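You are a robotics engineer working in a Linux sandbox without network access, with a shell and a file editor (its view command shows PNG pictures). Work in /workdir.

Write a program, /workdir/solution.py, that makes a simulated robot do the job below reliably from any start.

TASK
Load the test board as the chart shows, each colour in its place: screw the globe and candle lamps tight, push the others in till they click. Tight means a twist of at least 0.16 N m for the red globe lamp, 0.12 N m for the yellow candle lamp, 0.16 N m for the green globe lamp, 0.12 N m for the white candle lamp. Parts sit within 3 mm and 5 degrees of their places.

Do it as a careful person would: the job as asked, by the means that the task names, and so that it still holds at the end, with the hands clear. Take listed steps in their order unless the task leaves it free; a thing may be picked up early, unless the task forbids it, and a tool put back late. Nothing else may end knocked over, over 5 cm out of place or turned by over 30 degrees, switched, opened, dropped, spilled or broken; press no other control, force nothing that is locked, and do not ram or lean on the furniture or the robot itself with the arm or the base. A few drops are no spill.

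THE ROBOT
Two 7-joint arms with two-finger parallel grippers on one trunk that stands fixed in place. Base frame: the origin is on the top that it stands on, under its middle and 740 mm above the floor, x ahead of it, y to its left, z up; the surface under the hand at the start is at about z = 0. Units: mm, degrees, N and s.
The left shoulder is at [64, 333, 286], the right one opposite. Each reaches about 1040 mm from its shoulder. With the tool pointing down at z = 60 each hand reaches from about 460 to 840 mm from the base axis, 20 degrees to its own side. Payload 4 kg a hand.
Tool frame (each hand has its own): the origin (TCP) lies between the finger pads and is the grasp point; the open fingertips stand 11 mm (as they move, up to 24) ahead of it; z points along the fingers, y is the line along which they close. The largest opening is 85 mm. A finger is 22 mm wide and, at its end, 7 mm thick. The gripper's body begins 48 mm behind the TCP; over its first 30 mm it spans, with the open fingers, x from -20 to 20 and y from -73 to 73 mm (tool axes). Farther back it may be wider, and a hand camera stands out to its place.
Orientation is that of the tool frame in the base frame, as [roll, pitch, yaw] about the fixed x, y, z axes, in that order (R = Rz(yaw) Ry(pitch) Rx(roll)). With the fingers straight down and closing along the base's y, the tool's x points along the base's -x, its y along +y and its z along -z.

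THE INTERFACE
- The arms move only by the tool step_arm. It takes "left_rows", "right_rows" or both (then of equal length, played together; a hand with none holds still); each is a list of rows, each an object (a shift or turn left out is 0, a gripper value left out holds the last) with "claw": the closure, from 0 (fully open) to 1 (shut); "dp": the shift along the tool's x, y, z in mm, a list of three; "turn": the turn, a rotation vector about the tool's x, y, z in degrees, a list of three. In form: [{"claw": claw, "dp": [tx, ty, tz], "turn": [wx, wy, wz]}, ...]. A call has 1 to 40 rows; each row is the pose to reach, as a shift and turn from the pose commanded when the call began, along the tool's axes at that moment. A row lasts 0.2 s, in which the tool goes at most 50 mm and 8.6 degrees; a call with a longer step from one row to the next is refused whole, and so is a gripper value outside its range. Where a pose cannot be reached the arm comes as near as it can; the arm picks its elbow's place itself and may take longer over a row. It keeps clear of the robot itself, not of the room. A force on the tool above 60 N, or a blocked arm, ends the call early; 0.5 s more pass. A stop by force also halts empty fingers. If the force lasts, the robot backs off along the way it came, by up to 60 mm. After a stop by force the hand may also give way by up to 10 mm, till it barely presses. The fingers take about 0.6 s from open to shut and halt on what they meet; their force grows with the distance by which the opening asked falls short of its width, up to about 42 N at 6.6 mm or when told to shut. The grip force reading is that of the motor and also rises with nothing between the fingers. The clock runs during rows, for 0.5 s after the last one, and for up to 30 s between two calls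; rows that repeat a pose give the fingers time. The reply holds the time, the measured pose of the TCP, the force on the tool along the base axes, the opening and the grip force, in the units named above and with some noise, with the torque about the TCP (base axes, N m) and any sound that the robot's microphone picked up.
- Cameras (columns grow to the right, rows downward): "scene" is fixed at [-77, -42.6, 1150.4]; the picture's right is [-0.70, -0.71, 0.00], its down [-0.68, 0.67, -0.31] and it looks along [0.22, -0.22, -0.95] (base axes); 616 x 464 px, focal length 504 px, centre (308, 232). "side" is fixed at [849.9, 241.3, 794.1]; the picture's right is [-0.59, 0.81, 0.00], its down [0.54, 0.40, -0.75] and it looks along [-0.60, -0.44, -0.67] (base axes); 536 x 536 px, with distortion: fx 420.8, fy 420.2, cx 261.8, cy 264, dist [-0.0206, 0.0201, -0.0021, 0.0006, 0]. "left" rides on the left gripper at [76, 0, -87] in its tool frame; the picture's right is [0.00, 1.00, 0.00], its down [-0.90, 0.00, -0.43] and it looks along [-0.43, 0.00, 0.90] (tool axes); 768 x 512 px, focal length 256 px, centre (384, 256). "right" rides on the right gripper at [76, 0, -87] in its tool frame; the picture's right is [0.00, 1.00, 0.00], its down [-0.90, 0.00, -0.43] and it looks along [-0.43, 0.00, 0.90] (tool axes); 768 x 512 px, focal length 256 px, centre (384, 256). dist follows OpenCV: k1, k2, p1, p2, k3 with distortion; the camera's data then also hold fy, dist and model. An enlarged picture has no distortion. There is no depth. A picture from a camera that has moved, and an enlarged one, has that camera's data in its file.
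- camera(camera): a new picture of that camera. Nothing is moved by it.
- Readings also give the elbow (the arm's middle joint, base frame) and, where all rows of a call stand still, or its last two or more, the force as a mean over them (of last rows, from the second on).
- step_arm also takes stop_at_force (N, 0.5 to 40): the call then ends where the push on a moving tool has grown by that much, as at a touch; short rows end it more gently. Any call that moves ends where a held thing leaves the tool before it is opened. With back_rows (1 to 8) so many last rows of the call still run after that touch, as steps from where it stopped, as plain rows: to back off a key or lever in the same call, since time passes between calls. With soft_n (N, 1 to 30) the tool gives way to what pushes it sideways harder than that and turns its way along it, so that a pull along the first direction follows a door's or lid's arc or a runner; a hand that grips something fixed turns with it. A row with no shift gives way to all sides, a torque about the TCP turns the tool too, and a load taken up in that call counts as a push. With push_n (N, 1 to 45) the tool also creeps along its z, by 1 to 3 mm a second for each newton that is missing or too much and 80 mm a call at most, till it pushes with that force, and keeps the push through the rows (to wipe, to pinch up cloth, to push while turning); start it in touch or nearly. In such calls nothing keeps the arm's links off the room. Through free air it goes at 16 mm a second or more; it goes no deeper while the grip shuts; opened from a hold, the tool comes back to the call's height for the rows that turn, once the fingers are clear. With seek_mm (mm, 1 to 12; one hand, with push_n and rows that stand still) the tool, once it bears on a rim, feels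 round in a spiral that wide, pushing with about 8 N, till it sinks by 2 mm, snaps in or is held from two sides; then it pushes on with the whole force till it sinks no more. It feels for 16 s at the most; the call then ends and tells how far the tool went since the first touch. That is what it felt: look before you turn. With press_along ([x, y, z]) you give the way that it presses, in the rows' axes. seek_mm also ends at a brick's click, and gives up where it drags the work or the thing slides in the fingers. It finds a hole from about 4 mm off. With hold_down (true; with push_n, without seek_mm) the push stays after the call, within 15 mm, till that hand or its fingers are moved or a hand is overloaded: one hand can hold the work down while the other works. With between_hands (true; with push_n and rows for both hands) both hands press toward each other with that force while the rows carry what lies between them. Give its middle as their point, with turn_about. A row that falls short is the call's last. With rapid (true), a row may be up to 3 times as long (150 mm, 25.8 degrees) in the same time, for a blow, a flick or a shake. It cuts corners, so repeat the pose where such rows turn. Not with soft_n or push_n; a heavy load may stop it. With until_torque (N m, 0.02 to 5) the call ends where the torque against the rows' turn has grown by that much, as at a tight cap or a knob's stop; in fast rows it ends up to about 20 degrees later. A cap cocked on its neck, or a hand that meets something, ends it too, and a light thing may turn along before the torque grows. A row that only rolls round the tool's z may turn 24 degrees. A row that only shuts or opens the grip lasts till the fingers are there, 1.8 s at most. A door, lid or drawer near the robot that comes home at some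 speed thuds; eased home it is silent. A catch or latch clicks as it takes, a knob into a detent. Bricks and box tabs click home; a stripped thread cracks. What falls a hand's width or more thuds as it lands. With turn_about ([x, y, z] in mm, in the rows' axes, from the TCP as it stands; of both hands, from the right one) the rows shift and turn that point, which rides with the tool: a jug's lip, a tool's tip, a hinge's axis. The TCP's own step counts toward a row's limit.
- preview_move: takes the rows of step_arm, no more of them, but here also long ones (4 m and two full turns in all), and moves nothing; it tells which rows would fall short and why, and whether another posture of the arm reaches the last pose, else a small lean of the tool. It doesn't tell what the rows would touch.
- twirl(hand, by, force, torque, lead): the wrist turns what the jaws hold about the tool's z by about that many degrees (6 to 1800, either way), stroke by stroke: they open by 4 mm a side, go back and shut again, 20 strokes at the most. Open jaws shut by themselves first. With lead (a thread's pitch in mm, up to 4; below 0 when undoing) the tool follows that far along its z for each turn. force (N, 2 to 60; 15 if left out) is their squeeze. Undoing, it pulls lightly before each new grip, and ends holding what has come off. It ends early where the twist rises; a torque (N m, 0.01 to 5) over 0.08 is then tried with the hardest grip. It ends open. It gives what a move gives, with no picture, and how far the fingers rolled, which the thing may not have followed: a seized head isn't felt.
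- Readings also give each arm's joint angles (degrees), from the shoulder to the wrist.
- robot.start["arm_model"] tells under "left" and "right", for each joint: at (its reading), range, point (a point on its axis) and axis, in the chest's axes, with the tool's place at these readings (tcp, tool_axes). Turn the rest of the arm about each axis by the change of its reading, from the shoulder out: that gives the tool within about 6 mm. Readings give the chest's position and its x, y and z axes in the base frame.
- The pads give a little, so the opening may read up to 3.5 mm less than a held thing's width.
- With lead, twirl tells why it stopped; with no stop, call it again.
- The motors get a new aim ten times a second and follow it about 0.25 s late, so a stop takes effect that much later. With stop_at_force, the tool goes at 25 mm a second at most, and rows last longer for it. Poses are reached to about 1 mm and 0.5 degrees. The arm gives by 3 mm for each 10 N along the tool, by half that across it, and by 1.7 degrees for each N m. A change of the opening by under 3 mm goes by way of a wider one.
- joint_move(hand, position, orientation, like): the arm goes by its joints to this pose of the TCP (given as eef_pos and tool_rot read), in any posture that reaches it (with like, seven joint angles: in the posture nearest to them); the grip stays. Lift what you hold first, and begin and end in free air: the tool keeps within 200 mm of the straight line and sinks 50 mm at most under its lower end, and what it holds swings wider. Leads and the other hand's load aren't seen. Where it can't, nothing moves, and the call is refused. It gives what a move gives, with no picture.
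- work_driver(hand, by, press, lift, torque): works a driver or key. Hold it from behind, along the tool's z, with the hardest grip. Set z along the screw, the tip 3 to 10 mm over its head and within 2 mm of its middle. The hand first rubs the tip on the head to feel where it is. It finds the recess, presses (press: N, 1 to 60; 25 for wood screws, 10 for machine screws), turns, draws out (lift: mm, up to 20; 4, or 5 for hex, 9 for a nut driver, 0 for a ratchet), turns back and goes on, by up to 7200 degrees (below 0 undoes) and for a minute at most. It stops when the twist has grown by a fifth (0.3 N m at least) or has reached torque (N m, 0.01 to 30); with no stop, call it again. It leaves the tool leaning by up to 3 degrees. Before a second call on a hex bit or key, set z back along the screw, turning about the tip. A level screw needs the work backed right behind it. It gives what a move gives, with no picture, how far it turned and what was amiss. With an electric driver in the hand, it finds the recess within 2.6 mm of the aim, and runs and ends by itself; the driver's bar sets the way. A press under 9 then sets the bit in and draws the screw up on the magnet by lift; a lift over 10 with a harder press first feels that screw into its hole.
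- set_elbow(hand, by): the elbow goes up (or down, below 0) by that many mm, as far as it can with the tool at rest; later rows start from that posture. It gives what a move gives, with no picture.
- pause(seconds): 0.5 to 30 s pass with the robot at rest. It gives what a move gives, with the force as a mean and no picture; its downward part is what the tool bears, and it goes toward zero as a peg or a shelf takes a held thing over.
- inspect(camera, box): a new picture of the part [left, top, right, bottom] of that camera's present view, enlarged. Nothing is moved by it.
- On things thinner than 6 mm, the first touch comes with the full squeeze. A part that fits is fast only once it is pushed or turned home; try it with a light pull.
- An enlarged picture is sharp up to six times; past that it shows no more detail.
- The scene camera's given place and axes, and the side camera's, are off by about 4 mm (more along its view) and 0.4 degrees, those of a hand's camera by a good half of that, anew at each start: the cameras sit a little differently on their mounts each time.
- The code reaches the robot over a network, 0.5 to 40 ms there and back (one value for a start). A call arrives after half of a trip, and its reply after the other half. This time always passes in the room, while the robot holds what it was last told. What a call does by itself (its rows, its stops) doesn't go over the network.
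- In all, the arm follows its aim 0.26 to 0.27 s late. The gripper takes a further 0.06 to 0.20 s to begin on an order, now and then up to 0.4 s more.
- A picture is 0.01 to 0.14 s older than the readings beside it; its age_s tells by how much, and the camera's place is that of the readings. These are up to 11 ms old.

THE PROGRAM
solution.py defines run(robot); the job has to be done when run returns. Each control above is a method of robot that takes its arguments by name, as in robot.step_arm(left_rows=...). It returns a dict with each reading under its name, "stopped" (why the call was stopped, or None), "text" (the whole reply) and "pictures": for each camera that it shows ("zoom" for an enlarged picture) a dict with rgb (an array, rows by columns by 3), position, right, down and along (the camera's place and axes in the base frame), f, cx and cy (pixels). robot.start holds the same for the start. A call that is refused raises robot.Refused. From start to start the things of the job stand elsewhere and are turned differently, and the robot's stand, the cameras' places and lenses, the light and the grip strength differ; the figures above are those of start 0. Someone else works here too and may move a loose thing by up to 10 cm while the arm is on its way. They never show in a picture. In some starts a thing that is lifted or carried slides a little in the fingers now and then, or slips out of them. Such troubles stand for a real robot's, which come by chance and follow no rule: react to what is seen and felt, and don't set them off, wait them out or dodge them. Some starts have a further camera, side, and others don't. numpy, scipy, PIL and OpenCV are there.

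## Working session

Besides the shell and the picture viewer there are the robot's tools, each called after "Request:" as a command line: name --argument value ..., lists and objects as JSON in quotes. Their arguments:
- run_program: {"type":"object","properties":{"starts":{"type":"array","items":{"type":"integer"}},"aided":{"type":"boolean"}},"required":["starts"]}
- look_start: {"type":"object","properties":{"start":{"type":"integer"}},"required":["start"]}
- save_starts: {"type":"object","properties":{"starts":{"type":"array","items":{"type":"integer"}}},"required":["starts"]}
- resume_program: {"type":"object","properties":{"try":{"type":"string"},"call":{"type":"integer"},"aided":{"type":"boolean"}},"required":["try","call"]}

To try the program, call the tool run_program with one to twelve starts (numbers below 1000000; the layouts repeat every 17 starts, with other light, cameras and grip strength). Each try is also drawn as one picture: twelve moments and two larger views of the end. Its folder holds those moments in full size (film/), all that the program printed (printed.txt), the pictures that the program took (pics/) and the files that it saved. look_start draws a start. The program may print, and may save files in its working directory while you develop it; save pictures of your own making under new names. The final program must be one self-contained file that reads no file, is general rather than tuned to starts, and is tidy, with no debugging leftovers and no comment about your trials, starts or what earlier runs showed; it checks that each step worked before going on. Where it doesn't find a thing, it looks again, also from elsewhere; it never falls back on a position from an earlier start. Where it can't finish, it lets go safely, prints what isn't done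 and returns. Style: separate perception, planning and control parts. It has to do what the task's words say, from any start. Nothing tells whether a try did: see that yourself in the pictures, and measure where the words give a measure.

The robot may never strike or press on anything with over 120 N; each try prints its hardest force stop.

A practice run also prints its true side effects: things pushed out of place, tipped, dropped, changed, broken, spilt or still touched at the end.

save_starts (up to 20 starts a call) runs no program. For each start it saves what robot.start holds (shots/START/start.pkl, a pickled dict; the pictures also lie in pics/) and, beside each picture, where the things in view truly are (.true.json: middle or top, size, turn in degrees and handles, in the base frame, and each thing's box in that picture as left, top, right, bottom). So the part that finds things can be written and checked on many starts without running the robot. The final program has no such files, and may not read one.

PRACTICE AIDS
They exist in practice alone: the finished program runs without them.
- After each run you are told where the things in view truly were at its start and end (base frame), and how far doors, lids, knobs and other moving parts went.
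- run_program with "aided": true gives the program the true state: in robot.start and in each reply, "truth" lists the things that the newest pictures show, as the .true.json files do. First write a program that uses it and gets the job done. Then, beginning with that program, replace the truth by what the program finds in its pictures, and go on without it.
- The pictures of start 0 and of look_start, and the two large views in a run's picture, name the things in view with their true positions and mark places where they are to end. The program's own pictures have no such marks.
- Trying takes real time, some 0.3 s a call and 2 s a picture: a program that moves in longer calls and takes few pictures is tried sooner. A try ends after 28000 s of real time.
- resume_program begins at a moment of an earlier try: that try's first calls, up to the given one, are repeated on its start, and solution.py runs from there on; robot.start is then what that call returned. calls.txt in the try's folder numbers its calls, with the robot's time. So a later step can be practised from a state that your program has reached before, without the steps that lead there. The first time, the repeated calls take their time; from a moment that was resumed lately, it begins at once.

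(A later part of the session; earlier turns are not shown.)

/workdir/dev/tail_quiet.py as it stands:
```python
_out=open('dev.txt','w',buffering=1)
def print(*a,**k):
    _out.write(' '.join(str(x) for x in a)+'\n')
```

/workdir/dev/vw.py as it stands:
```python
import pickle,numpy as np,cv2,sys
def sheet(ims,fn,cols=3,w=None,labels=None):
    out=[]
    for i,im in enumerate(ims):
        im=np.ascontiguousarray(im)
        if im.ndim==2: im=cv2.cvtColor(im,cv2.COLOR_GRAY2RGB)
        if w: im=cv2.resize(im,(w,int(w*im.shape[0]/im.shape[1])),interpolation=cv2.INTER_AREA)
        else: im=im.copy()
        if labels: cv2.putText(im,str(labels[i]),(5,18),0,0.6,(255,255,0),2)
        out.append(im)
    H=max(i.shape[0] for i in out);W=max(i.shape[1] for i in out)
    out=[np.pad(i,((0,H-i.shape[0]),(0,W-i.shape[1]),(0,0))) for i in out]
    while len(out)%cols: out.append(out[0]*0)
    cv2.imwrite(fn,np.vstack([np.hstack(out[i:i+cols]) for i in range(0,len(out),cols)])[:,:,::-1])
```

Request:
run_program --starts '[1,3,4,5,6,8,9,11,12,14,15,16]' --aided true

```text
start 1: the program ran to its end; ended at 55 s after 51 calls; force stops 0; side effects: none; picture: runs/009_start1/film.png
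truly, at the start (base frame, mm): blue spot lamp middle [359.0, -641.0, 24.0], turned 173.0 degrees; orange spot lamp middle [378.0, -65.0, 24.0], turned -115.0 degrees; pink capsule lamp middle [294.0, -343.0, 27.0], turned -108.0 degrees; purple capsule lamp middle [120.0, 17.0, 29.0], turned 95.0 degrees; red globe lamp middle [415.0, -315.0, 44.0], turned 7.0 degrees; yellow candle lamp middle [532.0, 244.0, 47.0], turned 15.0 degrees; green globe lamp middle [85.0, 169.0, 44.0], turned -37.0 degrees; white candle lamp middle [140.0, -419.0, 47.0], turned 80.0 degrees; black tube lamp middle [420.0, 58.0, 51.0], turned -20.0 degrees; teal tube lamp middle [407.0, -203.0, 51.0], turned 47.0 degrees; lamp carrier middle [329.0, -455.0, 13.0], turned -89.0 degrees; loading chart middle [573.0, -138.0, 133.0], turned -94.0 degrees; parts crate middle [620.0, -610.0, 45.0], turned -92.0 degrees; lamp carrier middle [310.0, 165.0, 13.0], turned -90.0 degrees
truly, at the end (base frame, mm): blue spot lamp middle [359.0, -641.0, 24.0], turned 173.0 degrees; orange spot lamp middle [378.0, -65.0, 24.0], turned -115.0 degrees; pink capsule lamp middle [294.0, -343.0, 27.0], turned -108.0 degrees; purple capsule lamp middle [120.0, 17.0, 29.0], turned 95.0 degrees; red globe lamp middle [415.0, -315.0, 44.0], turned 7.0 degrees; yellow candle lamp middle [532.0, 244.0, 47.0], turned 15.0 degrees; green globe lamp middle [85.0, 169.0, 44.0], turned -37.0 degrees; white candle lamp middle [140.0, -419.0, 47.0], turned 80.0 degrees; black tube lamp middle [420.0, 58.0, 51.0], turned -20.0 degrees; teal tube lamp middle [407.0, -203.0, 51.0], turned 47.0 degrees; lamp carrier middle [310.0, 165.0, 13.0], turned -90.0 degrees; lamp carrier middle [329.0, -455.0, 13.0], turned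 -89.0 degrees; parts crate middle [620.0, -610.0, 45.0], turned -92.0 degrees

start 3: the program ran to its end; ended at 63 s after 55 calls; force stops 0; side effects: none; picture: runs/009_start3/film.png
truly, at the start (base frame, mm): blue spot lamp middle [379.0, -273.0, 24.0], turned 33.0 degrees; orange spot lamp middle [117.0, 431.0, 24.0], turned -100.0 degrees; pink capsule lamp middle [47.0, -165.0, 29.0], turned -159.0 degrees; purple capsule lamp middle [195.0, 421.0, 29.0], turned -162.0 degrees; red globe lamp middle [157.0, -92.0, 44.0], turned -92.0 degrees; yellow candle lamp middle [171.0, 518.0, 47.0], turned -105.0 degrees; green globe lamp middle [271.0, 442.0, 22.0], turned 148.0 degrees; white candle lamp middle [142.0, -239.0, 47.0], turned -97.0 degrees; black tube lamp middle [426.0, 208.0, 51.0], turned 14.0 degrees; teal tube lamp middle [429.0, -115.0, 51.0], turned 117.0 degrees; loading chart middle [575.0, 120.0, 133.0], turned -94.0 degrees; lamp carrier middle [310.0, -115.0, 13.0], turned -90.0 degrees; parts crate middle [620.0, -260.0, 45.0], turned -92.0 degrees; lamp carrier middle [338.0, 541.0, 13.0], turned -101.0 degrees
truly, at the end (base frame, mm): blue spot lamp middle [379.0, -273.0, 24.0], turned 33.0 degrees; orange spot lamp middle [117.0, 431.0, 24.0], turned -100.0 degrees; pink capsule lamp middle [47.0, -165.0, 29.0], turned -159.0 degrees; purple capsule lamp middle [195.0, 421.0, 29.0], turned -162.0 degrees; red globe lamp middle [157.0, -92.0, 44.0], turned -92.0 degrees; yellow candle lamp middle [171.0, 518.0, 47.0], turned -105.0 degrees; green globe lamp middle [271.0, 442.0, 22.0], turned 148.0 degrees; white candle lamp middle [142.0, -239.0, 47.0], turned -97.0 degrees; black tube lamp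 middle [426.0, 208.0, 51.0], turned 14.0 degrees; teal tube lamp middle [429.0, -115.0, 51.0], turned 117.0 degrees; lamp carrier middle [338.0, 541.0, 13.0], turned -101.0 degrees; lamp carrier middle [310.0, -115.0, 13.0], turned -90.0 degrees; parts crate middle [620.0, -260.0, 45.0], turned -92.0 degrees

start 4: the program ran to its end; ended at 61 s after 55 calls; force stops 0; side effects: none; picture: runs/009_start4/film.png
truly, at the start (base frame, mm): blue spot lamp middle [198.0, -558.0, 24.0], turned 8.0 degrees; orange spot lamp middle [251.0, 63.0, 24.0], turned 73.0 degrees; pink capsule lamp middle [228.0, -624.0, 29.0], turned 109.0 degrees; purple capsule lamp middle [439.0, 118.0, 29.0], turned -120.0 degrees; red globe lamp middle [402.0, -296.0, 44.0], turned 64.0 degrees; yellow candle lamp middle [358.0, 309.0, 47.0], turned 54.0 degrees; green globe lamp middle [80.0, 107.0, 44.0], turned -18.0 degrees; white candle lamp middle [191.0, -461.0, 18.0], turned -152.0 degrees; black tube lamp middle [417.0, -55.0, 51.0], turned -15.0 degrees; teal tube lamp middle [412.0, -405.0, 51.0], turned -161.0 degrees; lamp carrier middle [310.0, 165.0, 13.0], turned -90.0 degrees; loading chart middle [580.0, -208.0, 133.0], turned -99.0 degrees; lamp carrier middle [310.0, -465.0, 13.0], turned -90.0 degrees
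truly, at the end (base frame, mm): blue spot lamp middle [198.0, -558.0, 24.0], turned 8.0 degrees; orange spot lamp middle [251.0, 63.0, 24.0], turned 73.0 degrees; pink capsule lamp middle [228.0, -624.0, 29.0], turned 109.0 degrees; purple capsule lamp middle [439.0, 118.0, 29.0], turned -120.0 degrees; red globe lamp middle [402.0, -296.0, 44.0], turned 64.0 degrees; yellow candle lamp middle [358.0, 309.0, 47.0], turned 54.0 degrees; green globe lamp middle [80.0, 107.0, 44.0], turned -18.0 degrees; white candle lamp middle [191.0, -461.0, 18.0], turned -152.0 degrees; black tube lamp middle [417.0, -55.0, 51.0], turned -15.0 degrees; teal tube lamp middle [412.0, -405.0, 51.0], turned -161.0 degrees; lamp carrier middle [310.0, -465.0, 13.0], turned -90.0 degrees; lamp carrier middle [310.0, 165.0, 13.0], turned -90.0 degrees; parts crate middle [620.0, -610.0, 45.0], turned -92.0 degrees

start 5: the program ran to its end; ended at 55 s after 51 calls; force stops 0; side effects: none; picture: runs/009_start5/film.png
truly, at the start (base frame, mm): blue spot lamp middle [464.0, -218.0, 24.0], turned 136.0 degrees; orange spot lamp middle [234.0, 437.0, 30.0], turned 0.0 degrees; pink capsule lamp middle [212.0, -97.0, 35.0], turned 29.0 degrees; purple capsule lamp middle [386.0, 217.0, 29.0], turned -169.0 degrees; red globe lamp middle [381.0, -108.0, 44.0], turned -29.0 degrees; yellow candle lamp middle [189.0, 285.0, 47.0], turned -131.0 degrees; green globe lamp middle [423.0, 555.0, 44.0], turned -45.0 degrees; white candle lamp middle [188.0, 74.0, 47.0], turned 35.0 degrees; black tube lamp middle [428.0, 284.0, 8.0], turned -160.0 degrees; teal tube lamp middle [457.0, -131.0, 51.0], turned 81.0 degrees; loading chart middle [573.0, 199.0, 133.0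], turned -73.0 degrees; parts crate middle [620.0, -260.0, 45.0], turned -92.0 degrees; lamp carrier middle [189.0, -129.0, 13.0], turned -73.0 degrees; lamp carrier middle [271.0, 522.0, 13.0], turned -71.0 degrees
truly, at the end (base frame, mm): blue spot lamp middle [464.0, -218.0, 24.0], turned 136.0 degrees; orange spot lamp middle [234.0, 437.0, 30.0], turned 0.0 degrees; pink capsule lamp middle [212.0, -97.0, 35.0], turned 29.0 degrees; purple capsule lamp middle [386.0, 217.0, 29.0], turned -169.0 degrees; red globe lamp middle [381.0, -108.0, 44.0], turned -29.0 degrees; yellow candle lamp middle [189.0, 285.0, 47.0], turned -131.0 degrees; green globe lamp middle [423.0, 555.0, 44.0], turned -45.0 degrees; white candle lamp middle [188.0, 74.0, 47.0], turned 35.0 degrees; black tube lamp middle [428.0, 284.0, 8.0], turned -160.0 degrees; teal tube lamp middle [457.0, -131.0, 51.0], turned 81.0 degrees; lamp carrier middle [271.0, 522.0, 13.0], turned -71.0 degrees; lamp carrier middle [189.0, -129.0, 13.0], turned -73.0 degrees; parts crate middle [620.0, -260.0, 45.0], turned -92.0 degrees

start 6: the program ran to its end; ended at 56 s after 52 calls; force stops 0; side effects: none; picture: runs/009_start6/film.png
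truly, at the start (base frame, mm): blue spot lamp middle [190.0, -592.0, 24.0], turned -109.0 degrees; orange spot lamp middle [498.0, 79.0, 24.0], turned -74.0 degrees; pink capsule lamp middle [480.0, -622.0, 29.0], turned 27.0 degrees; purple capsule lamp middle [179.0, -69.0, 29.0], turned 110.0 degrees; red globe lamp middle [388.0, -204.0, 44.0], turned 38.0 degrees; yellow candle lamp middle [399.0, 229.0, 47.0], turned 11.0 degrees; green globe lamp middle [138.0, 93.0, 44.0], turned -164.0 degrees; white candle lamp middle [297.0, -735.0, 47.0], turned -171.0 degrees; black tube lamp middle [84.0, 24.0, 51.0], turned 130.0 degrees; teal tube lamp middle [412.0, -274.0, 51.0], turned 12.0 degrees; parts crate middle [620.0, -710.0, 45.0], turned -92.0 degrees; lamp carrier middle [310.0, -565.0, 13.0], turned -90.0 degrees; loading chart middle [573.0, -244.0, 133.0], turned -86.0 degrees; lamp carrier middle [310.0, 65.0, 13.0], turned -90.0 degrees
truly, at the end (base frame, mm): blue spot lamp middle [190.0, -592.0, 24.0], turned -109.0 degrees; orange spot lamp middle [498.0, 79.0, 24.0], turned -74.0 degrees; pink capsule lamp middle [480.0, -622.0, 29.0], turned 27.0 degrees; purple capsule lamp middle [179.0, -69.0, 29.0], turned 110.0 degrees; red globe lamp middle [388.0, -204.0, 44.0], turned 38.0 degrees; yellow candle lamp middle [399.0, 229.0, 47.0], turned 11.0 degrees; green globe lamp middle [138.0, 93.0, 44.0], turned -164.0 degrees; white candle lamp middle [297.0, -735.0, 47.0], turned -171.0 degrees; black tube lamp middle [84.0, 24.0, 51.0], turned 130.0 degrees; teal tube lamp middle [412.0, -274.0, 51.0], turned 12.0 degrees; lamp carrier middle [310.0, 65.0, 13.0], turned -90.0 degrees; loading chart middle [573.0, -244.0, 133.0], turned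 -86.0 degrees; lamp carrier middle [310.0, -565.0, 13.0], turned -90.0 degrees; parts crate middle [620.0, -710.0, 45.0], turned -92.0 degrees

start 8: the program ran to its end; ended at 60 s after 55 calls; force stops 0; side effects: none; picture: runs/009_start8/film.png
truly, at the start (base frame, mm): blue spot lamp middle [156.0, -110.0, 24.0], turned -33.0 degrees; pink capsule lamp middle [437.0, -235.0, 29.0], turned 158.0 degrees; purple capsule lamp middle [513.0, 641.0, 29.0], turned -92.0 degrees; red globe lamp middle [416.0, -20.0, 50.0], turned 100.0 degrees; yellow candle lamp middle [322.0, 484.0, 53.0], turned -63.0 degrees; green globe lamp middle [408.0, 388.0, 44.0], turned -169.0 degrees; white candle lamp middle [170.0, 45.0, 47.0], turned -123.0 degrees; black tube lamp middle [83.0, 611.0, 51.0], turned -44.0 degrees; teal tube lamp middle [215.0, -221.0, 51.0], turned 141.0 degrees; lamp carrier middle [338.0, 558.0, 13.0], turned -92.0 degrees; lamp carrier middle [350.0, -61.0, 13.0], turned -93.0 degrees; loading chart middle [573.0, 247.0, 133.0], turned -92.0 degrees; parts crate middle [620.0, -210.0, 45.0], turned -92.0 degrees
truly, at the end (base frame, mm): blue spot lamp middle [156.0, -110.0, 24.0], turned -33.0 degrees; orange spot lamp middle [205.0, 535.0, 24.0], turned -2.0 degrees; pink capsule lamp middle [437.0, -235.0, 29.0], turned 158.0 degrees; purple capsule lamp middle [513.0, 641.0, 29.0], turned -92.0 degrees; red globe lamp middle [416.0, -20.0, 50.0], turned 100.0 degrees; yellow candle lamp middle [322.0, 484.0, 53.0], turned -63.0 degrees; green globe lamp middle [408.0, 388.0, 44.0], turned -169.0 degrees; white candle lamp middle [170.0, 45.0, 47.0], turned -123.0 degrees; black tube lamp middle [83.0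, 611.0, 51.0], turned -44.0 degrees; teal tube lamp middle [215.0, -221.0, 51.0], turned 141.0 degrees; lamp carrier middle [350.0, -61.0, 13.0], turned -93.0 degrees; lamp carrier middle [338.0, 558.0, 13.0], turned -92.0 degrees; parts crate middle [620.0, -210.0, 45.0], turned -92.0 degrees

start 9: the program ran to its end; ended at 63 s after 55 calls; force stops 0; side effects: none; picture: runs/009_start9/film.png
truly, at the start (base frame, mm): blue spot lamp middle [216.0, -360.0, 24.0], turned 84.0 degrees; orange spot lamp middle [212.0, 65.0, 24.0], turned -67.0 degrees; pink capsule lamp middle [556.0, -326.0, 29.0], turned 42.0 degrees; purple capsule lamp middle [209.0, 315.0, 29.0], turned -5.0 degrees; red globe lamp middle [337.0, -347.0, 36.0], turned -155.0 degrees; yellow candle lamp middle [506.0, 222.0, 47.0], turned -9.0 degrees; green globe lamp middle [403.0, 90.0, 44.0], turned -109.0 degrees; white candle lamp middle [238.0, -618.0, 47.0], turned 104.0 degrees; black tube lamp middle [421.0, 289.0, 51.0], turned 86.0 degrees; teal tube lamp middle [131.0, -510.0, 51.0], turned -143.0 degrees; loading chart middle [552.0, -45.0, 133.0], turned -90.0 degrees; lamp carrier middle [310.0, -465.0, 13.0], turned -90.0 degrees; lamp carrier middle [310.0, 165.0, 13.0], turned -90.0 degrees; parts crate middle [620.0, -610.0, 45.0], turned -92.0 degrees
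truly, at the end (base frame, mm): blue spot lamp middle [216.0, -360.0, 24.0], turned 84.0 degrees; orange spot lamp middle [212.0, 65.0, 24.0], turned -67.0 degrees; pink capsule lamp middle [556.0, -326.0, 29.0], turned 42.0 degrees; purple capsule lamp middle [209.0, 315.0, 29.0], turned -5.0 degrees; red globe lamp middle [337.0, -347.0, 36.0], turned -155.0 degrees; yellow candle lamp middle [506.0, 222.0, 47.0], turned -9.0 degrees; green globe lamp middle [403.0, 90.0, 44.0], turned -109.0 degrees; white candle lamp middle [238.0, -618.0, 47.0], turned 104.0 degrees; black tube lamp middle [421.0, 289.0, 51.0], turned 86.0 degrees; teal tube lamp middle [131.0, -510.0, 51.0], turned -143.0 degrees; lamp carrier middle [310.0, -465.0, 13.0], turned -90.0 degrees; lamp carrier middle [310.0, 165.0, 13.0], turned -90.0 degrees; parts crate middle [620.0, -610.0, 45.0], turned -92.0 degrees

start 11: the program ran to its end; ended at 63 s after 55 calls; force stops 0; side effects: none; picture: runs/009_start11/film.png
truly, at the start (base frame, mm): blue spot lamp middle [126.0, -187.0, 24.0], turned -1.0 degrees; orange spot lamp middle [309.0, 413.0, 30.0], turned 88.0 degrees; pink capsule lamp middle [407.0, 123.0, 29.0], turned -119.0 degrees; purple capsule lamp middle [420.0, 282.0, 29.0], turned -11.0 degrees; red globe lamp middle [404.0, -153.0, 44.0], turned 16.0 degrees; yellow candle lamp middle [374.0, 287.0, 47.0], turned 169.0 degrees; green globe lamp middle [344.0, 537.0, 44.0], turned -145.0 degrees; white candle lamp middle [180.0, 3.0, 47.0], turned 162.0 degrees; black tube lamp middle [423.0, 481.0, 51.0], turned -4.0 degrees; teal tube lamp middle [217.0, -155.0, 8.0], turned -178.0 degrees; loading chart middle [581.0, 77.0, 133.0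], turned -100.0 degrees; lamp carrier middle [310.0, -215.0, 13.0], turned -90.0 degrees; lamp carrier middle [310.0, 415.0, 13.0], turned -90.0 degrees
truly, at the end (base frame, mm): blue spot lamp middle [126.0, -187.0, 24.0], turned -1.0 degrees; orange spot lamp middle [309.0, 413.0, 30.0], turned 88.0 degrees; pink capsule lamp middle [407.0, 123.0, 29.0], turned -119.0 degrees; purple capsule lamp middle [420.0, 282.0, 29.0], turned -11.0 degrees; red globe lamp middle [404.0, -153.0, 44.0], turned 16.0 degrees; yellow candle lamp middle [374.0, 287.0, 47.0], turned 169.0 degrees; green globe lamp middle [344.0, 537.0, 44.0], turned -145.0 degrees; white candle lamp middle [180.0, 3.0, 47.0], turned 162.0 degrees; black tube lamp middle [423.0, 481.0, 51.0], turned -4.0 degrees; teal tube lamp middle [217.0, -155.0, 8.0], turned -178.0 degrees; lamp carrier middle [310.0, 415.0, 13.0], turned -90.0 degrees; lamp carrier middle [310.0, -215.0, 13.0], turned -90.0 degrees; parts crate middle [620.0, -360.0, 45.0], turned -92.0 degrees

start 12: the program ran to its end; ended at 61 s after 55 calls; force stops 0; side effects: none; picture: runs/009_start12/film.png
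truly, at the start (base frame, mm): blue spot lamp middle [393.0, 31.0, 24.0], turned 173.0 degrees; orange spot lamp middle [242.0, 557.0, 30.0], turned -40.0 degrees; pink capsule lamp middle [461.0, -88.0, 29.0], turned -12.0 degrees; purple capsule lamp middle [401.0, 434.0, 29.0], turned -55.0 degrees; red globe lamp middle [140.0, 175.0, 20.0], turned 102.0 degrees; yellow candle lamp middle [399.0, 350.0, 47.0], turned 16.0 degrees; green globe lamp middle [428.0, 505.0, 44.0], turned -148.0 degrees; white candle lamp middle [88.0, 42.0, 47.0], turned 82.0 degrees; black tube lamp middle [381.0, 280.0, 51.0], turned 61.0 degrees; teal tube lamp middle [154.0, 17.0, 51.0], turned 79.0 degrees; loading chart middle [556.0, 192.0, 133.0], turned -84.0 degrees; lamp carrier middle [268.0, 472.0, 13.0], turned -88.0 degrees; lamp carrier middle [310.0, -165.0, 13.0], turned -90.0 degrees
truly, at the end (base frame, mm): blue spot lamp middle [393.0, 31.0, 24.0], turned 173.0 degrees; orange spot lamp middle [242.0, 557.0, 30.0], turned -40.0 degrees; pink capsule lamp middle [461.0, -88.0, 29.0], turned -12.0 degrees; purple capsule lamp middle [401.0, 434.0, 29.0], turned -55.0 degrees; red globe lamp middle [140.0, 175.0, 20.0], turned 102.0 degrees; yellow candle lamp middle [399.0, 350.0, 47.0], turned 16.0 degrees; green globe lamp middle [428.0, 505.0, 44.0], turned -148.0 degrees; white candle lamp middle [88.0, 42.0, 47.0], turned 82.0 degrees; black tube lamp middle [381.0, 280.0, 51.0], turned 61.0 degrees; teal tube lamp middle [154.0, 17.0, 51.0], turned 79.0 degrees; lamp carrier middle [268.0, 472.0, 13.0], turned -88.0 degrees; lamp carrier middle [310.0, -165.0, 13.0], turned -90.0 degrees; parts crate middle [620.0, -310.0, 45.0], turned -92.0 degrees

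start 14: the program ran to its end; ended at 63 s after 56 calls; force stops 0; side effects: none; picture: runs/009_start14/film.png
truly, at the start (base frame, mm): blue spot lamp middle [278.0, -345.0, 24.0], turned -119.0 degrees; orange spot lamp middle [504.0, 399.0, 24.0], turned -164.0 degrees; pink capsule lamp middle [441.0, -45.0, 29.0], turned 44.0 degrees; purple capsule lamp middle [431.0, 346.0, 29.0], turned -39.0 degrees; red globe lamp middle [155.0, -257.0, 44.0], turned -45.0 degrees; yellow candle lamp middle [451.0, 596.0, 47.0], turned -91.0 degrees; green globe lamp middle [170.0, 383.0, 44.0], turned 134.0 degrees; white candle lamp middle [426.0, 76.0, 47.0], turned 133.0 degrees; black tube lamp middle [341.0, 624.0, 8.0], turned -175.0 degrees; teal tube lamp middle [279.0, -194.0, 57.0], turned -13.0 degrees; lamp carrier middle [310.0, 465.0, 13.0], turned -90.0 degrees; loading chart middle [584.0, 89.0, 133.0], turned -86.0 degrees; lamp carrier middle [280.0, -151.0, 13.0], turned -90.0 degrees; parts crate middle [620.0, -310.0, 45.0], turned -92.0 degrees
truly, at the end (base frame, mm): blue spot lamp middle [278.0, -345.0, 24.0], turned -119.0 degrees; orange spot lamp middle [504.0, 399.0, 24.0], turned -164.0 degrees; pink capsule lamp middle [441.0, -45.0, 29.0], turned 44.0 degrees; purple capsule lamp middle [431.0, 346.0, 29.0], turned -39.0 degrees; red globe lamp middle [155.0, -257.0, 44.0], turned -45.0 degrees; yellow candle lamp middle [451.0, 596.0, 47.0], turned -91.0 degrees; green globe lamp middle [170.0, 383.0, 44.0], turned 134.0 degrees; white candle lamp middle [426.0, 76.0, 47.0], turned 133.0 degrees; black tube lamp middle [341.0, 624.0, 8.0], turned -175.0 degrees; teal tube lamp middle [279.0, -194.0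, 57.0], turned -13.0 degrees; lamp carrier middle [310.0, 465.0, 13.0], turned -90.0 degrees; lamp carrier middle [280.0, -151.0, 13.0], turned -90.0 degrees; parts crate middle [620.0, -310.0, 45.0], turned -92.0 degrees

start 15: the program ran to its end; ended at 61 s after 54 calls; force stops 0; side effects: none; picture: runs/009_start15/film.png
truly, at the start (base frame, mm): blue spot lamp middle [320.0, -178.0, 30.0], turned 134.0 degrees; orange spot lamp middle [148.0, 256.0, 24.0], turned 104.0 degrees; pink capsule lamp middle [136.0, -103.0, 29.0], turned -43.0 degrees; purple capsule lamp middle [204.0, 468.0, 29.0], turned 139.0 degrees; red globe lamp middle [254.0, -425.0, 44.0], turned -159.0 degrees; yellow candle lamp middle [438.0, 384.0, 47.0], turned -167.0 degrees; green globe lamp middle [422.0, 297.0, 20.0], turned -98.0 degrees; white candle lamp middle [424.0, -335.0, 47.0], turned 79.0 degrees; black tube lamp middle [313.0, 351.0, 57.0], turned 32.0 degrees; teal tube lamp middle [112.0, -165.0, 51.0], turned 126.0 degrees; loading chart middle [536.0, -34.0, 133.0], turned -80.0 degrees; lamp carrier middle [310.0, -265.0, 13.0], turned -90.0 degrees; lamp carrier middle [310.0, 365.0, 13.0], turned -90.0 degrees; parts crate middle [620.0, -410.0, 45.0], turned -92.0 degrees
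truly, at the end (base frame, mm): blue spot lamp middle [320.0, -178.0, 30.0], turned 134.0 degrees; orange spot lamp middle [148.0, 256.0, 24.0], turned 104.0 degrees; pink capsule lamp middle [136.0, -103.0, 29.0], turned -43.0 degrees; purple capsule lamp middle [204.0, 468.0, 29.0], turned 139.0 degrees; red globe lamp middle [254.0, -425.0, 44.0], turned -159.0 degrees; yellow candle lamp middle [438.0, 384.0, 47.0], turned -167.0 degrees; green globe lamp middle [422.0, 297.0, 20.0], turned -98.0 degrees; white candle lamp middle [424.0, -335.0, 47.0], turned 79.0 degrees; black tube lamp middle [313.0, 351.0, 57.0], turned 32.0 degrees; teal tube lamp middle [112.0, -165.0, 51.0], turned 126.0 degrees; lamp carrier middle [310.0, -265.0, 13.0], turned -90.0 degrees; lamp carrier middle [310.0, 365.0, 13.0], turned -90.0 degrees; parts crate middle [620.0, -410.0, 45.0], turned -92.0 degrees

start 16: the program ran to its end; ended at 59 s after 54 calls; force stops 0; side effects: none; picture: runs/009_start16/film.png
truly, at the start (base frame, mm): blue spot lamp middle [288.0, -355.0, 17.0], turned -40.0 degrees; orange spot lamp middle [386.0, 175.0, 24.0], turned 104.0 degrees; pink capsule lamp middle [152.0, -76.0, 29.0], turned 166.0 degrees; purple capsule lamp middle [145.0, 370.0, 29.0], turned 110.0 degrees; red globe lamp middle [320.0, -213.0, 44.0], turned -55.0 degrees; yellow candle lamp middle [115.0, 126.0, 47.0], turned 157.0 degrees; green globe lamp middle [450.0, 287.0, 44.0], turned 79.0 degrees; white candle lamp middle [228.0, -396.0, 47.0], turned 15.0 degrees; black tube lamp middle [141.0, 271.0, 51.0], turned -59.0 degrees; teal tube lamp middle [234.0, -279.0, 51.0], turned 53.0 degrees; loading chart middle [585.0, -82.0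, 133.0], turned -82.0 degrees; lamp carrier middle [310.0, 315.0, 13.0], turned -90.0 degrees; lamp carrier middle [362.0, -328.0, 13.0], turned -94.0 degrees; parts crate middle [620.0, -460.0, 45.0], turned -92.0 degrees
truly, at the end (base frame, mm): blue spot lamp middle [288.0, -355.0, 17.0], turned -40.0 degrees; orange spot lamp middle [386.0, 175.0, 24.0], turned 104.0 degrees; pink capsule lamp middle [152.0, -76.0, 29.0], turned 166.0 degrees; purple capsule lamp middle [145.0, 370.0, 29.0], turned 110.0 degrees; red globe lamp middle [320.0, -213.0, 44.0], turned -55.0 degrees; yellow candle lamp middle [115.0, 126.0, 47.0], turned 157.0 degrees; green globe lamp middle [450.0, 287.0, 44.0], turned 79.0 degrees; white candle lamp middle [228.0, -396.0, 47.0], turned 15.0 degrees; black tube lamp middle [141.0, 271.0, 51.0], turned -59.0 degrees; teal tube lamp middle [234.0, -279.0, 51.0], turned 53.0 degrees; lamp carrier middle [362.0, -328.0, 13.0], turned -94.0 degrees; lamp carrier middle [310.0, 315.0, 13.0], turned -90.0 degrees; parts crate middle [620.0, -460.0, 45.0], turned -92.0 degrees
```

```bash
cd /workdir; cat runs/009_start{1,6,8}/dev.txt; grep -h -c . runs/009*/dev.txt | tr '\n' ' '; grep -v "True dt\|^elbow\|^ok\|^refused" runs/009*/dev.txt; du -sh runs; df -h . | tail -1
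```

```text
right [ 330. -630.  340.] 28 False dt 7.0 cpu 0.08 qerr 1.0 perr 1.9 drop 13.0
right [ 400. -570.  340.] 12 True dt 3.0 cpu 0.02 qerr 2.0 perr 1.1 drop 22.0
right [ 291. -469.  340.] 11 True dt 3.0 cpu 0.03 qerr 9.0 perr 0.8 drop 13.0
right [ 324. -275.  340.] 17 True dt 4.1 cpu 0.03 qerr 2.0 perr 2.1 drop 10.0
no route right [ 299. -205.  190.]
right [ 324. -273.  190.] 17 True dt 4.0 cpu 0.03 qerr 3.0 perr 0.7 drop 3.0
right [ 300. -650.  340.] 14 True dt 3.5 cpu 0.04 qerr 1.0 perr 2.3 drop 31.0
left [330. 330. 340.] 12 True dt 3.2 cpu 0.03 qerr 4.0 perr 1.5 drop 4.0
left [400. 270. 340.] 10 True dt 2.7 cpu 0.01 qerr 1.0 perr 2.0 drop 2.0
left [261. 149. 340.] 8 True dt 2.2 cpu 0.02 qerr 10.0 perr 2.8 drop 2.0
left [300. -20. 340.] 15 True dt 3.7 cpu 0.03 qerr 1.0 perr 2.0 drop 9.0
left [290. -90. 190.] 17 True dt 4.1 cpu 0.03 qerr 0.0 perr 1.2 drop 24.0
left [290. -20. 190.] 24 False dt 6.2 cpu 0.06 qerr 1.0 perr 1.1 drop 1.0
left [329. 352. 340.] 14 True dt 4.2 cpu 0.02 qerr 0.0 perr 2.3 drop 6.0
refused [{'dp': [20, 0, 0], 'turn': [0, 0, 15]}]
refused [{'dp': [2, 0, 0], 'turn': [0, 0, 15]}]
ok [{'dp': [0.5, 0, 0], 'turn': [0, 0, 15]}]
ok [{'turn': [0.5, 0, 15]}]
right [ 330. -730.  340.] 27 False dt 6.8 cpu 0.06 qerr 1.0 perr 0.6 drop 2.0
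right [ 400. -670.  340.] 10 True dt 2.6 cpu 0.01 qerr 0.0 perr 0.8 drop 5.0
right [ 260. -550.  340.] 12 True dt 3.1 cpu 0.02 qerr 1.0 perr 1.3 drop 1.0
right [ 324. -385.  340.] 16 True dt 3.9 cpu 0.03 qerr 1.0 perr 1.2 drop 1.0
right [ 329. -307.  190.] 19 True dt 4.4 cpu 0.03 qerr 1.0 perr 2.6 drop 0.0
right [ 324. -387.  190.] 25 False dt 6.3 cpu 0.06 qerr 2.0 perr 0.6 drop 2.0
right [ 300. -750.  340.] 14 True dt 4.2 cpu 0.03 qerr 2.0 perr 2.0 drop 26.0
left [330. 230. 340.] 9 True dt 2.7 cpu 0.03 qerr 3.0 perr 0.9 drop 1.0
left [400. 170. 340.] 11 True dt 2.9 cpu 0.02 qerr 3.0 perr 1.0 drop 4.0
left [260.  50. 340.] 8 True dt 2.2 cpu 0.02 qerr 15.0 perr 1.7 drop 3.0
left [ 300. -120.  340.] 13 True dt 3.3 cpu 0.01 qerr 1.0 perr 2.7 drop 4.0
left [ 290. -190.  190.] 17 True dt 4.0 cpu 0.03 qerr 1.0 perr 1.7 drop 9.0
left [ 290. -120.  190.] 23 False dt 5.9 cpu 0.06 qerr 1.0 perr 0.5 drop 21.0
no route left [316. 245. 340.]
refused [{'dp': [20, 0, 0], 'turn': [0, 0, 15]}]
refused [{'dp': [2, 0, 0], 'turn': [0, 0, 15]}]
ok [{'dp': [0.5, 0, 0], 'turn': [0, 0, 15]}]
ok [{'turn': [0.5, 0, 15]}]
right [ 330. -230.  340.] 9 True dt 2.7 cpu 0.05 qerr 3.0 perr 1.3 drop 1.0
right [ 400. -170.  340.] 11 True dt 2.8 cpu 0.02 qerr 3.0 perr 1.1 drop 4.0
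right [260. -50. 340.] 8 True dt 2.3 cpu 0.02 qerr 15.0 perr 1.0 drop 3.0
right [300. 120. 340.] 13 True dt 3.2 cpu 0.02 qerr 1.0 perr 2.9 drop 5.0
right [290. 190. 190.] 17 True dt 4.0 cpu 0.02 qerr 1.0 perr 2.2 drop 8.0
right [290. 120. 190.] 25 False dt 6.2 cpu 0.05 qerr 1.0 perr 1.2 drop 21.0
right [ 316. -245.  340.] 14 True dt 3.6 cpu 0.02 qerr 1.0 perr 3.1 drop 15.0
left [330. 730. 340.] 27 False dt 6.6 cpu 0.05 qerr 1.0 perr 1.1 drop 3.0
left [400. 670. 340.] 10 True dt 2.6 cpu 0.02 qerr 1.0 perr 0.5 drop 5.0
left [260. 550. 340.] 12 True dt 3.1 cpu 0.02 qerr 1.0 perr 1.4 drop 1.0
left [324. 385. 340.] 16 True dt 3.8 cpu 0.02 qerr 0.0 perr 1.9 drop 1.0
left [329. 307. 190.] 19 True dt 4.4 cpu 0.03 qerr 1.0 perr 3.2 drop 0.0
left [324. 387. 190.] 27 False dt 6.6 cpu 0.03 qerr 2.0 perr 0.4 drop 2.0
left [300. 750. 340.] 14 True dt 4.2 cpu 0.03 qerr 3.0 perr 3.6 drop 24.0
refused [{'dp': [20, 0, 0], 'turn': [0, 0, 15]}]
refused [{'dp': [2, 0, 0], 'turn': [0, 0, 15]}]
ok [{'dp': [0.5, 0, 0], 'turn': [0, 0, 15]}]
ok [{'turn': [0.5, 0, 15]}]
18 18 18 19 18 18 19 18 19 18 18 18 runs/009_start1/dev.txt:right [ 330. -630.  340.] 28 False dt 7.0 cpu 0.08 qerr 1.0 perr 1.9 drop 13.0
runs/009_start1/dev.txt:no route right [ 299. -205.  190.]
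runs/009_start1/dev.txt:left [290. -20. 190.] 24 False dt 6.2 cpu 0.06 qerr 1.0 perr 1.1 drop 1.0
runs/009_start11/dev.txt:right [290. -30. 190.] 26 False dt 6.5 cpu 0.07 qerr 1.0 perr 0.7 drop 1.0
runs/009_start11/dev.txt:left [330. 580. 340.] 29 False dt 7.2 cpu 0.04 qerr 1.0 perr 1.3 drop 4.0
runs/009_start11/dev.txt:left [308. 222. 190.] 27 False dt 6.7 cpu 0.04 qerr 4.0 perr 0.3 drop 1.0
runs/009_start12/dev.txt:right [290.  20. 190.] 24 False dt 6.1 cpu 0.04 qerr 1.0 perr 0.5 drop 1.0
runs/009_start12/dev.txt:left [330. 630. 340.] 28 False dt 6.9 cpu 0.06 qerr 0.0 perr 0.5 drop 3.0
runs/009_start14/dev.txt:right [290.  20. 190.] 24 False dt 6.1 cpu 0.06 qerr 1.0 perr 0.8 drop 3.0
runs/009_start14/dev.txt:left [330. 630. 340.] 28 False dt 6.8 cpu 0.06 qerr 0.0 perr 1.3 drop 10.0
runs/009_start15/dev.txt:right [290. -80. 190.] 24 False dt 6.0 cpu 0.07 qerr 2.0 perr 1.5 drop 4.0
runs/009_start15/dev.txt:left [290. 180. 190.] 26 False dt 6.4 cpu 0.03 qerr 3.0 perr 1.6 drop 0.0
runs/009_start16/dev.txt:right [ 290. -130.  190.] 24 False dt 6.0 cpu 0.07 qerr 1.0 perr 0.9 drop 3.0
runs/009_start16/dev.txt:left [290. 130. 190.] 26 False dt 6.4 cpu 0.04 qerr 0.0 perr 0.7 drop 1.0
runs/009_start3/dev.txt:right [290.  70. 190.] 25 False dt 6.2 cpu 0.06 qerr 0.0 perr 0.8 drop 13.0
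runs/009_start3/dev.txt:left [330. 330. 190.] 27 False dt 6.6 cpu 0.05 qerr 1.0 perr 1.5 drop 0.0
runs/009_start4/dev.txt:right [ 330. -630.  340.] 28 False dt 6.9 cpu 0.06 qerr 3.0 perr 1.5 drop 1.0
runs/009_start4/dev.txt:right [ 324. -273.  190.] 27 False dt 6.6 cpu 0.06 qerr 1.0 perr 0.6 drop 0.0
runs/009_start4/dev.txt:left [290. -20. 190.] 24 False dt 6.0 cpu 0.05 qerr 1.0 perr 0.7 drop 2.0
runs/009_start5/dev.txt:no route right [290. 140. 190.]
runs/009_start5/dev.txt:left [330. 330. 190.] 27 False dt 6.5 cpu 0.03 qerr 14.0 perr 1.2 drop 2.0
runs/009_start6/dev.txt:right [ 330. -730.  340.] 27 False dt 6.8 cpu 0.06 qerr 1.0 perr 0.6 drop 2.0
runs/009_start6/dev.txt:right [ 324. -387.  190.] 25 False dt 6.3 cpu 0.06 qerr 2.0 perr 0.6 drop 2.0
runs/009_start6/dev.txt:left [ 290. -120.  190.] 23 False dt 5.9 cpu 0.06 qerr 1.0 perr 0.5 drop 21.0
runs/009_start6/dev.txt:no route left [316. 245. 340.]
runs/009_start8/dev.txt:right [290. 120. 190.] 25 False dt 6.2 cpu 0.05 qerr 1.0 perr 1.2 drop 21.0
runs/009_start8/dev.txt:left [330. 730. 340.] 27 False dt 6.6 cpu 0.05 qerr 1.0 perr 1.1 drop 3.0
runs/009_start8/dev.txt:left [324. 387. 190.] 27 False dt 6.6 cpu 0.03 qerr 2.0 perr 0.4 drop 2.0
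runs/009_start9/dev.txt:right [ 330. -630.  340.] 30 False dt 7.2 cpu 0.08 qerr 1.0 perr 1.6 drop 12.0
runs/009_start9/dev.txt:right [ 324. -273.  190.] 25 False dt 6.2 cpu 0.05 qerr 1.0 perr 1.3 drop 34.0
runs/009_start9/dev.txt:left [290. -20. 190.] 26 False dt 6.3 cpu 0.05 qerr 1.0 perr 0.4 drop 1.0
633M	runs
/dev/vda        252G  2.2G   79G   3% /
```

```bash
cd /workdir
cat > dev/data.py <<'E'
import sys; sys.path.insert(0,'/workdir/dev')
import pickle,glob,json,re,time
import numpy as np, cv2
from vw import sheet
def load(run):
    return pickle.load(open(f'/workdir/runs/{run}/log.pkl','rb'))
def runs(n): return sorted([p.split('/')[-2] for p in glob.glob(f'/workdir/runs/{n}_start*/log.pkl')],key=lambda s:int(s.split('start')[1]))
def truth(D):
    T={}
    for l in D['log']:
        for t in l['state'].get('truth',[]):
            k=t['name'].split()[0] if t['name'].endswith('lamp') else t['name']+(str(t['centre'][1]) if 'carrier' in t['name'] else '')
            T[k]=t
    return T
def proj(p,X):
    d=np.atleast_2d(X)-p['position']; z=d@p['along']
    return np.c_[p['cx']+p['f']*(d@p['right'])/z,p['cy']+p['f']*(d@p['down'])/z],z
E
cat > dev/s1.py <<'E'
from data import *
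import matplotlib
E
cat > dev/s1.py <<'E'
from data import *
H={'red':63,'green':63,'yellow':52,'white':52,'pink':40,'purple':40,'blue':47,'orange':47,'teal':27,'black':27}
rows=[]
for r in runs('009'):
    D=load(r); T=truth(D); row=[]
    for c in H:
        t=T[c]; P=np.array(t['centre'],float)
        if t['tilt']==0: P[2]=t['foot_top_z'][0]+H[c]
        best=None
        for l in D['log']:
            if l['cam']=='scene': continue
            u,z=proj(l['pic'],P); u=u[0]; z=z[0]
            if z>50 and 40<u[0]<728 and 30<u[1]<265:
                s=abs(z-380)+np.random.rand()*150
                if best is None or s<best[0]: best=(s,l,u,z)
        if best is None: row.append(np.zeros((128,128,3),np.uint8)); continue
        _,l,u,z=best; k=128/(130*256/z)
        row.append(cv2.warpAffine(l['pic']['rgb'],np.array([[k,0,64-u[0]*k],[0,k,64-u[1]*k]]),(128,128),flags=cv2.INTER_CUBIC))
    rows+=row
    tb=[]
    for l in D['log']:
        hsv=cv2.cvtColor(l['pic']['rgb'].astype(np.float32)/255,cv2.COLOR_RGB2HSV); m=(abs(hsv[...,0]-158)<20)&(hsv[...,1]>.4)&(hsv[...,2]>.2)
        tb.append((l['cam'][0],*np.median(hsv[m],0)))
    print(r,{c:np.round(np.r_[np.min([t[1:] for t in tb if t[0]==c],0),np.max([t[1:] for t in tb if t[0]==c],0)][[0,3,1,4,2,5]],2).tolist() for c in 'lr'})
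sheet(rows,'../v/a.png',10)
E
cd dev; python s1.py
```

```text
009_start1 {'l': [159.30999755859375, 161.30999755859375, 0.7099999785423279, 0.800000011920929, 0.5299999713897705, 0.6000000238418579], 'r': [159.61000061035156, 161.36000061035156, 0.6499999761581421, 0.7699999809265137, 0.5600000023841858, 0.7099999785423279]}
009_start3 {'l': [155.49000549316406, 159.60000610351562, 0.6100000143051147, 0.8500000238418579, 0.41999998688697815, 0.5099999904632568], 'r': [155.13999938964844, 157.1699981689453, 0.6499999761581421, 0.7200000286102295, 0.5199999809265137, 0.6600000262260437]}
009_start4 {'l': [156.86000061035156, 159.1300048828125, 0.7200000286102295, 0.8199999928474426, 0.4399999976158142, 0.5299999713897705], 'r': [158.39999389648438, 160.4499969482422, 0.6399999856948853, 0.7699999809265137, 0.6399999856948853, 0.75]}
009_start5 {'l': [157.80999755859375, 160.8000030517578, 0.6299999952316284, 0.800000011920929, 0.47999998927116394, 0.5600000023841858], 'r': [158.7899932861328, 160.61000061035156, 0.6399999856948853, 0.7400000095367432, 0.5799999833106995, 0.6899999976158142]}
009_start6 {'l': [159.5, 160.7100067138672, 0.7400000095367432, 0.8100000023841858, 0.47999998927116394, 0.5400000214576721], 'r': [158.35000610351562, 161.0500030517578, 0.6399999856948853, 0.7900000214576721, 0.5299999713897705, 0.6499999761581421]}
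009_start8 {'l': [154.8800048828125, 159.39999389648438, 0.5699999928474426, 0.7699999809265137, 0.6000000238418579, 0.6700000166893005], 'r': [158.0500030517578, 159.50999450683594, 0.6499999761581421, 0.7300000190734863, 0.6700000166893005, 0.8299999833106995]}
009_start9 {'l': [157.80999755859375, 160.14999389648438, 0.7099999785423279, 0.8199999928474426, 0.5099999904632568, 0.6200000047683716], 'r': [156.0, 158.82000732421875, 0.6499999761581421, 0.7799999713897705, 0.47999998927116394, 0.5600000023841858]}
009_start11 {'l': [157.3300018310547, 160.97999572753906, 0.6499999761581421, 0.8299999833106995, 0.5199999809265137, 0.5899999737739563], 'r': [157.5800018310547, 160.50999450683594, 0.5799999833106995, 0.7599999904632568, 0.5299999713897705, 0.6299999952316284]}
009_start12 {'l': [163.22999572753906, 165.0, 0.6299999952316284, 0.8199999928474426, 0.5199999809265137, 0.6100000143051147], 'r': [159.75999450683594, 161.82000732421875, 0.6000000238418579, 0.7400000095367432, 0.5699999928474426, 0.6800000071525574]}
009_start14 {'l': [159.77999877929688, 162.67999267578125, 0.6499999761581421, 0.8299999833106995, 0.46000000834465027, 0.5299999713897705], 'r': [159.22999572753906, 160.85000610351562, 0.6499999761581421, 0.7300000190734863, 0.5099999904632568, 0.6200000047683716]}
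009_start15 {'l': [157.7100067138672, 160.8000030517578, 0.6899999976158142, 0.8500000238418579, 0.41999998688697815, 0.5], 'r': [156.19000244140625, 159.38999938964844, 0.5899999737739563, 0.7599999904632568, 0.47999998927116394, 0.5799999833106995]}
009_start16 {'l': [159.77000427246094, 162.35000610351562, 0.699999988079071, 0.8199999928474426, 0.49000000953674316, 0.5799999833106995], 'r': [159.30999755859375, 161.25, 0.6200000047683716, 0.7699999809265137, 0.5099999904632568, 0.6499999761581421]}
```

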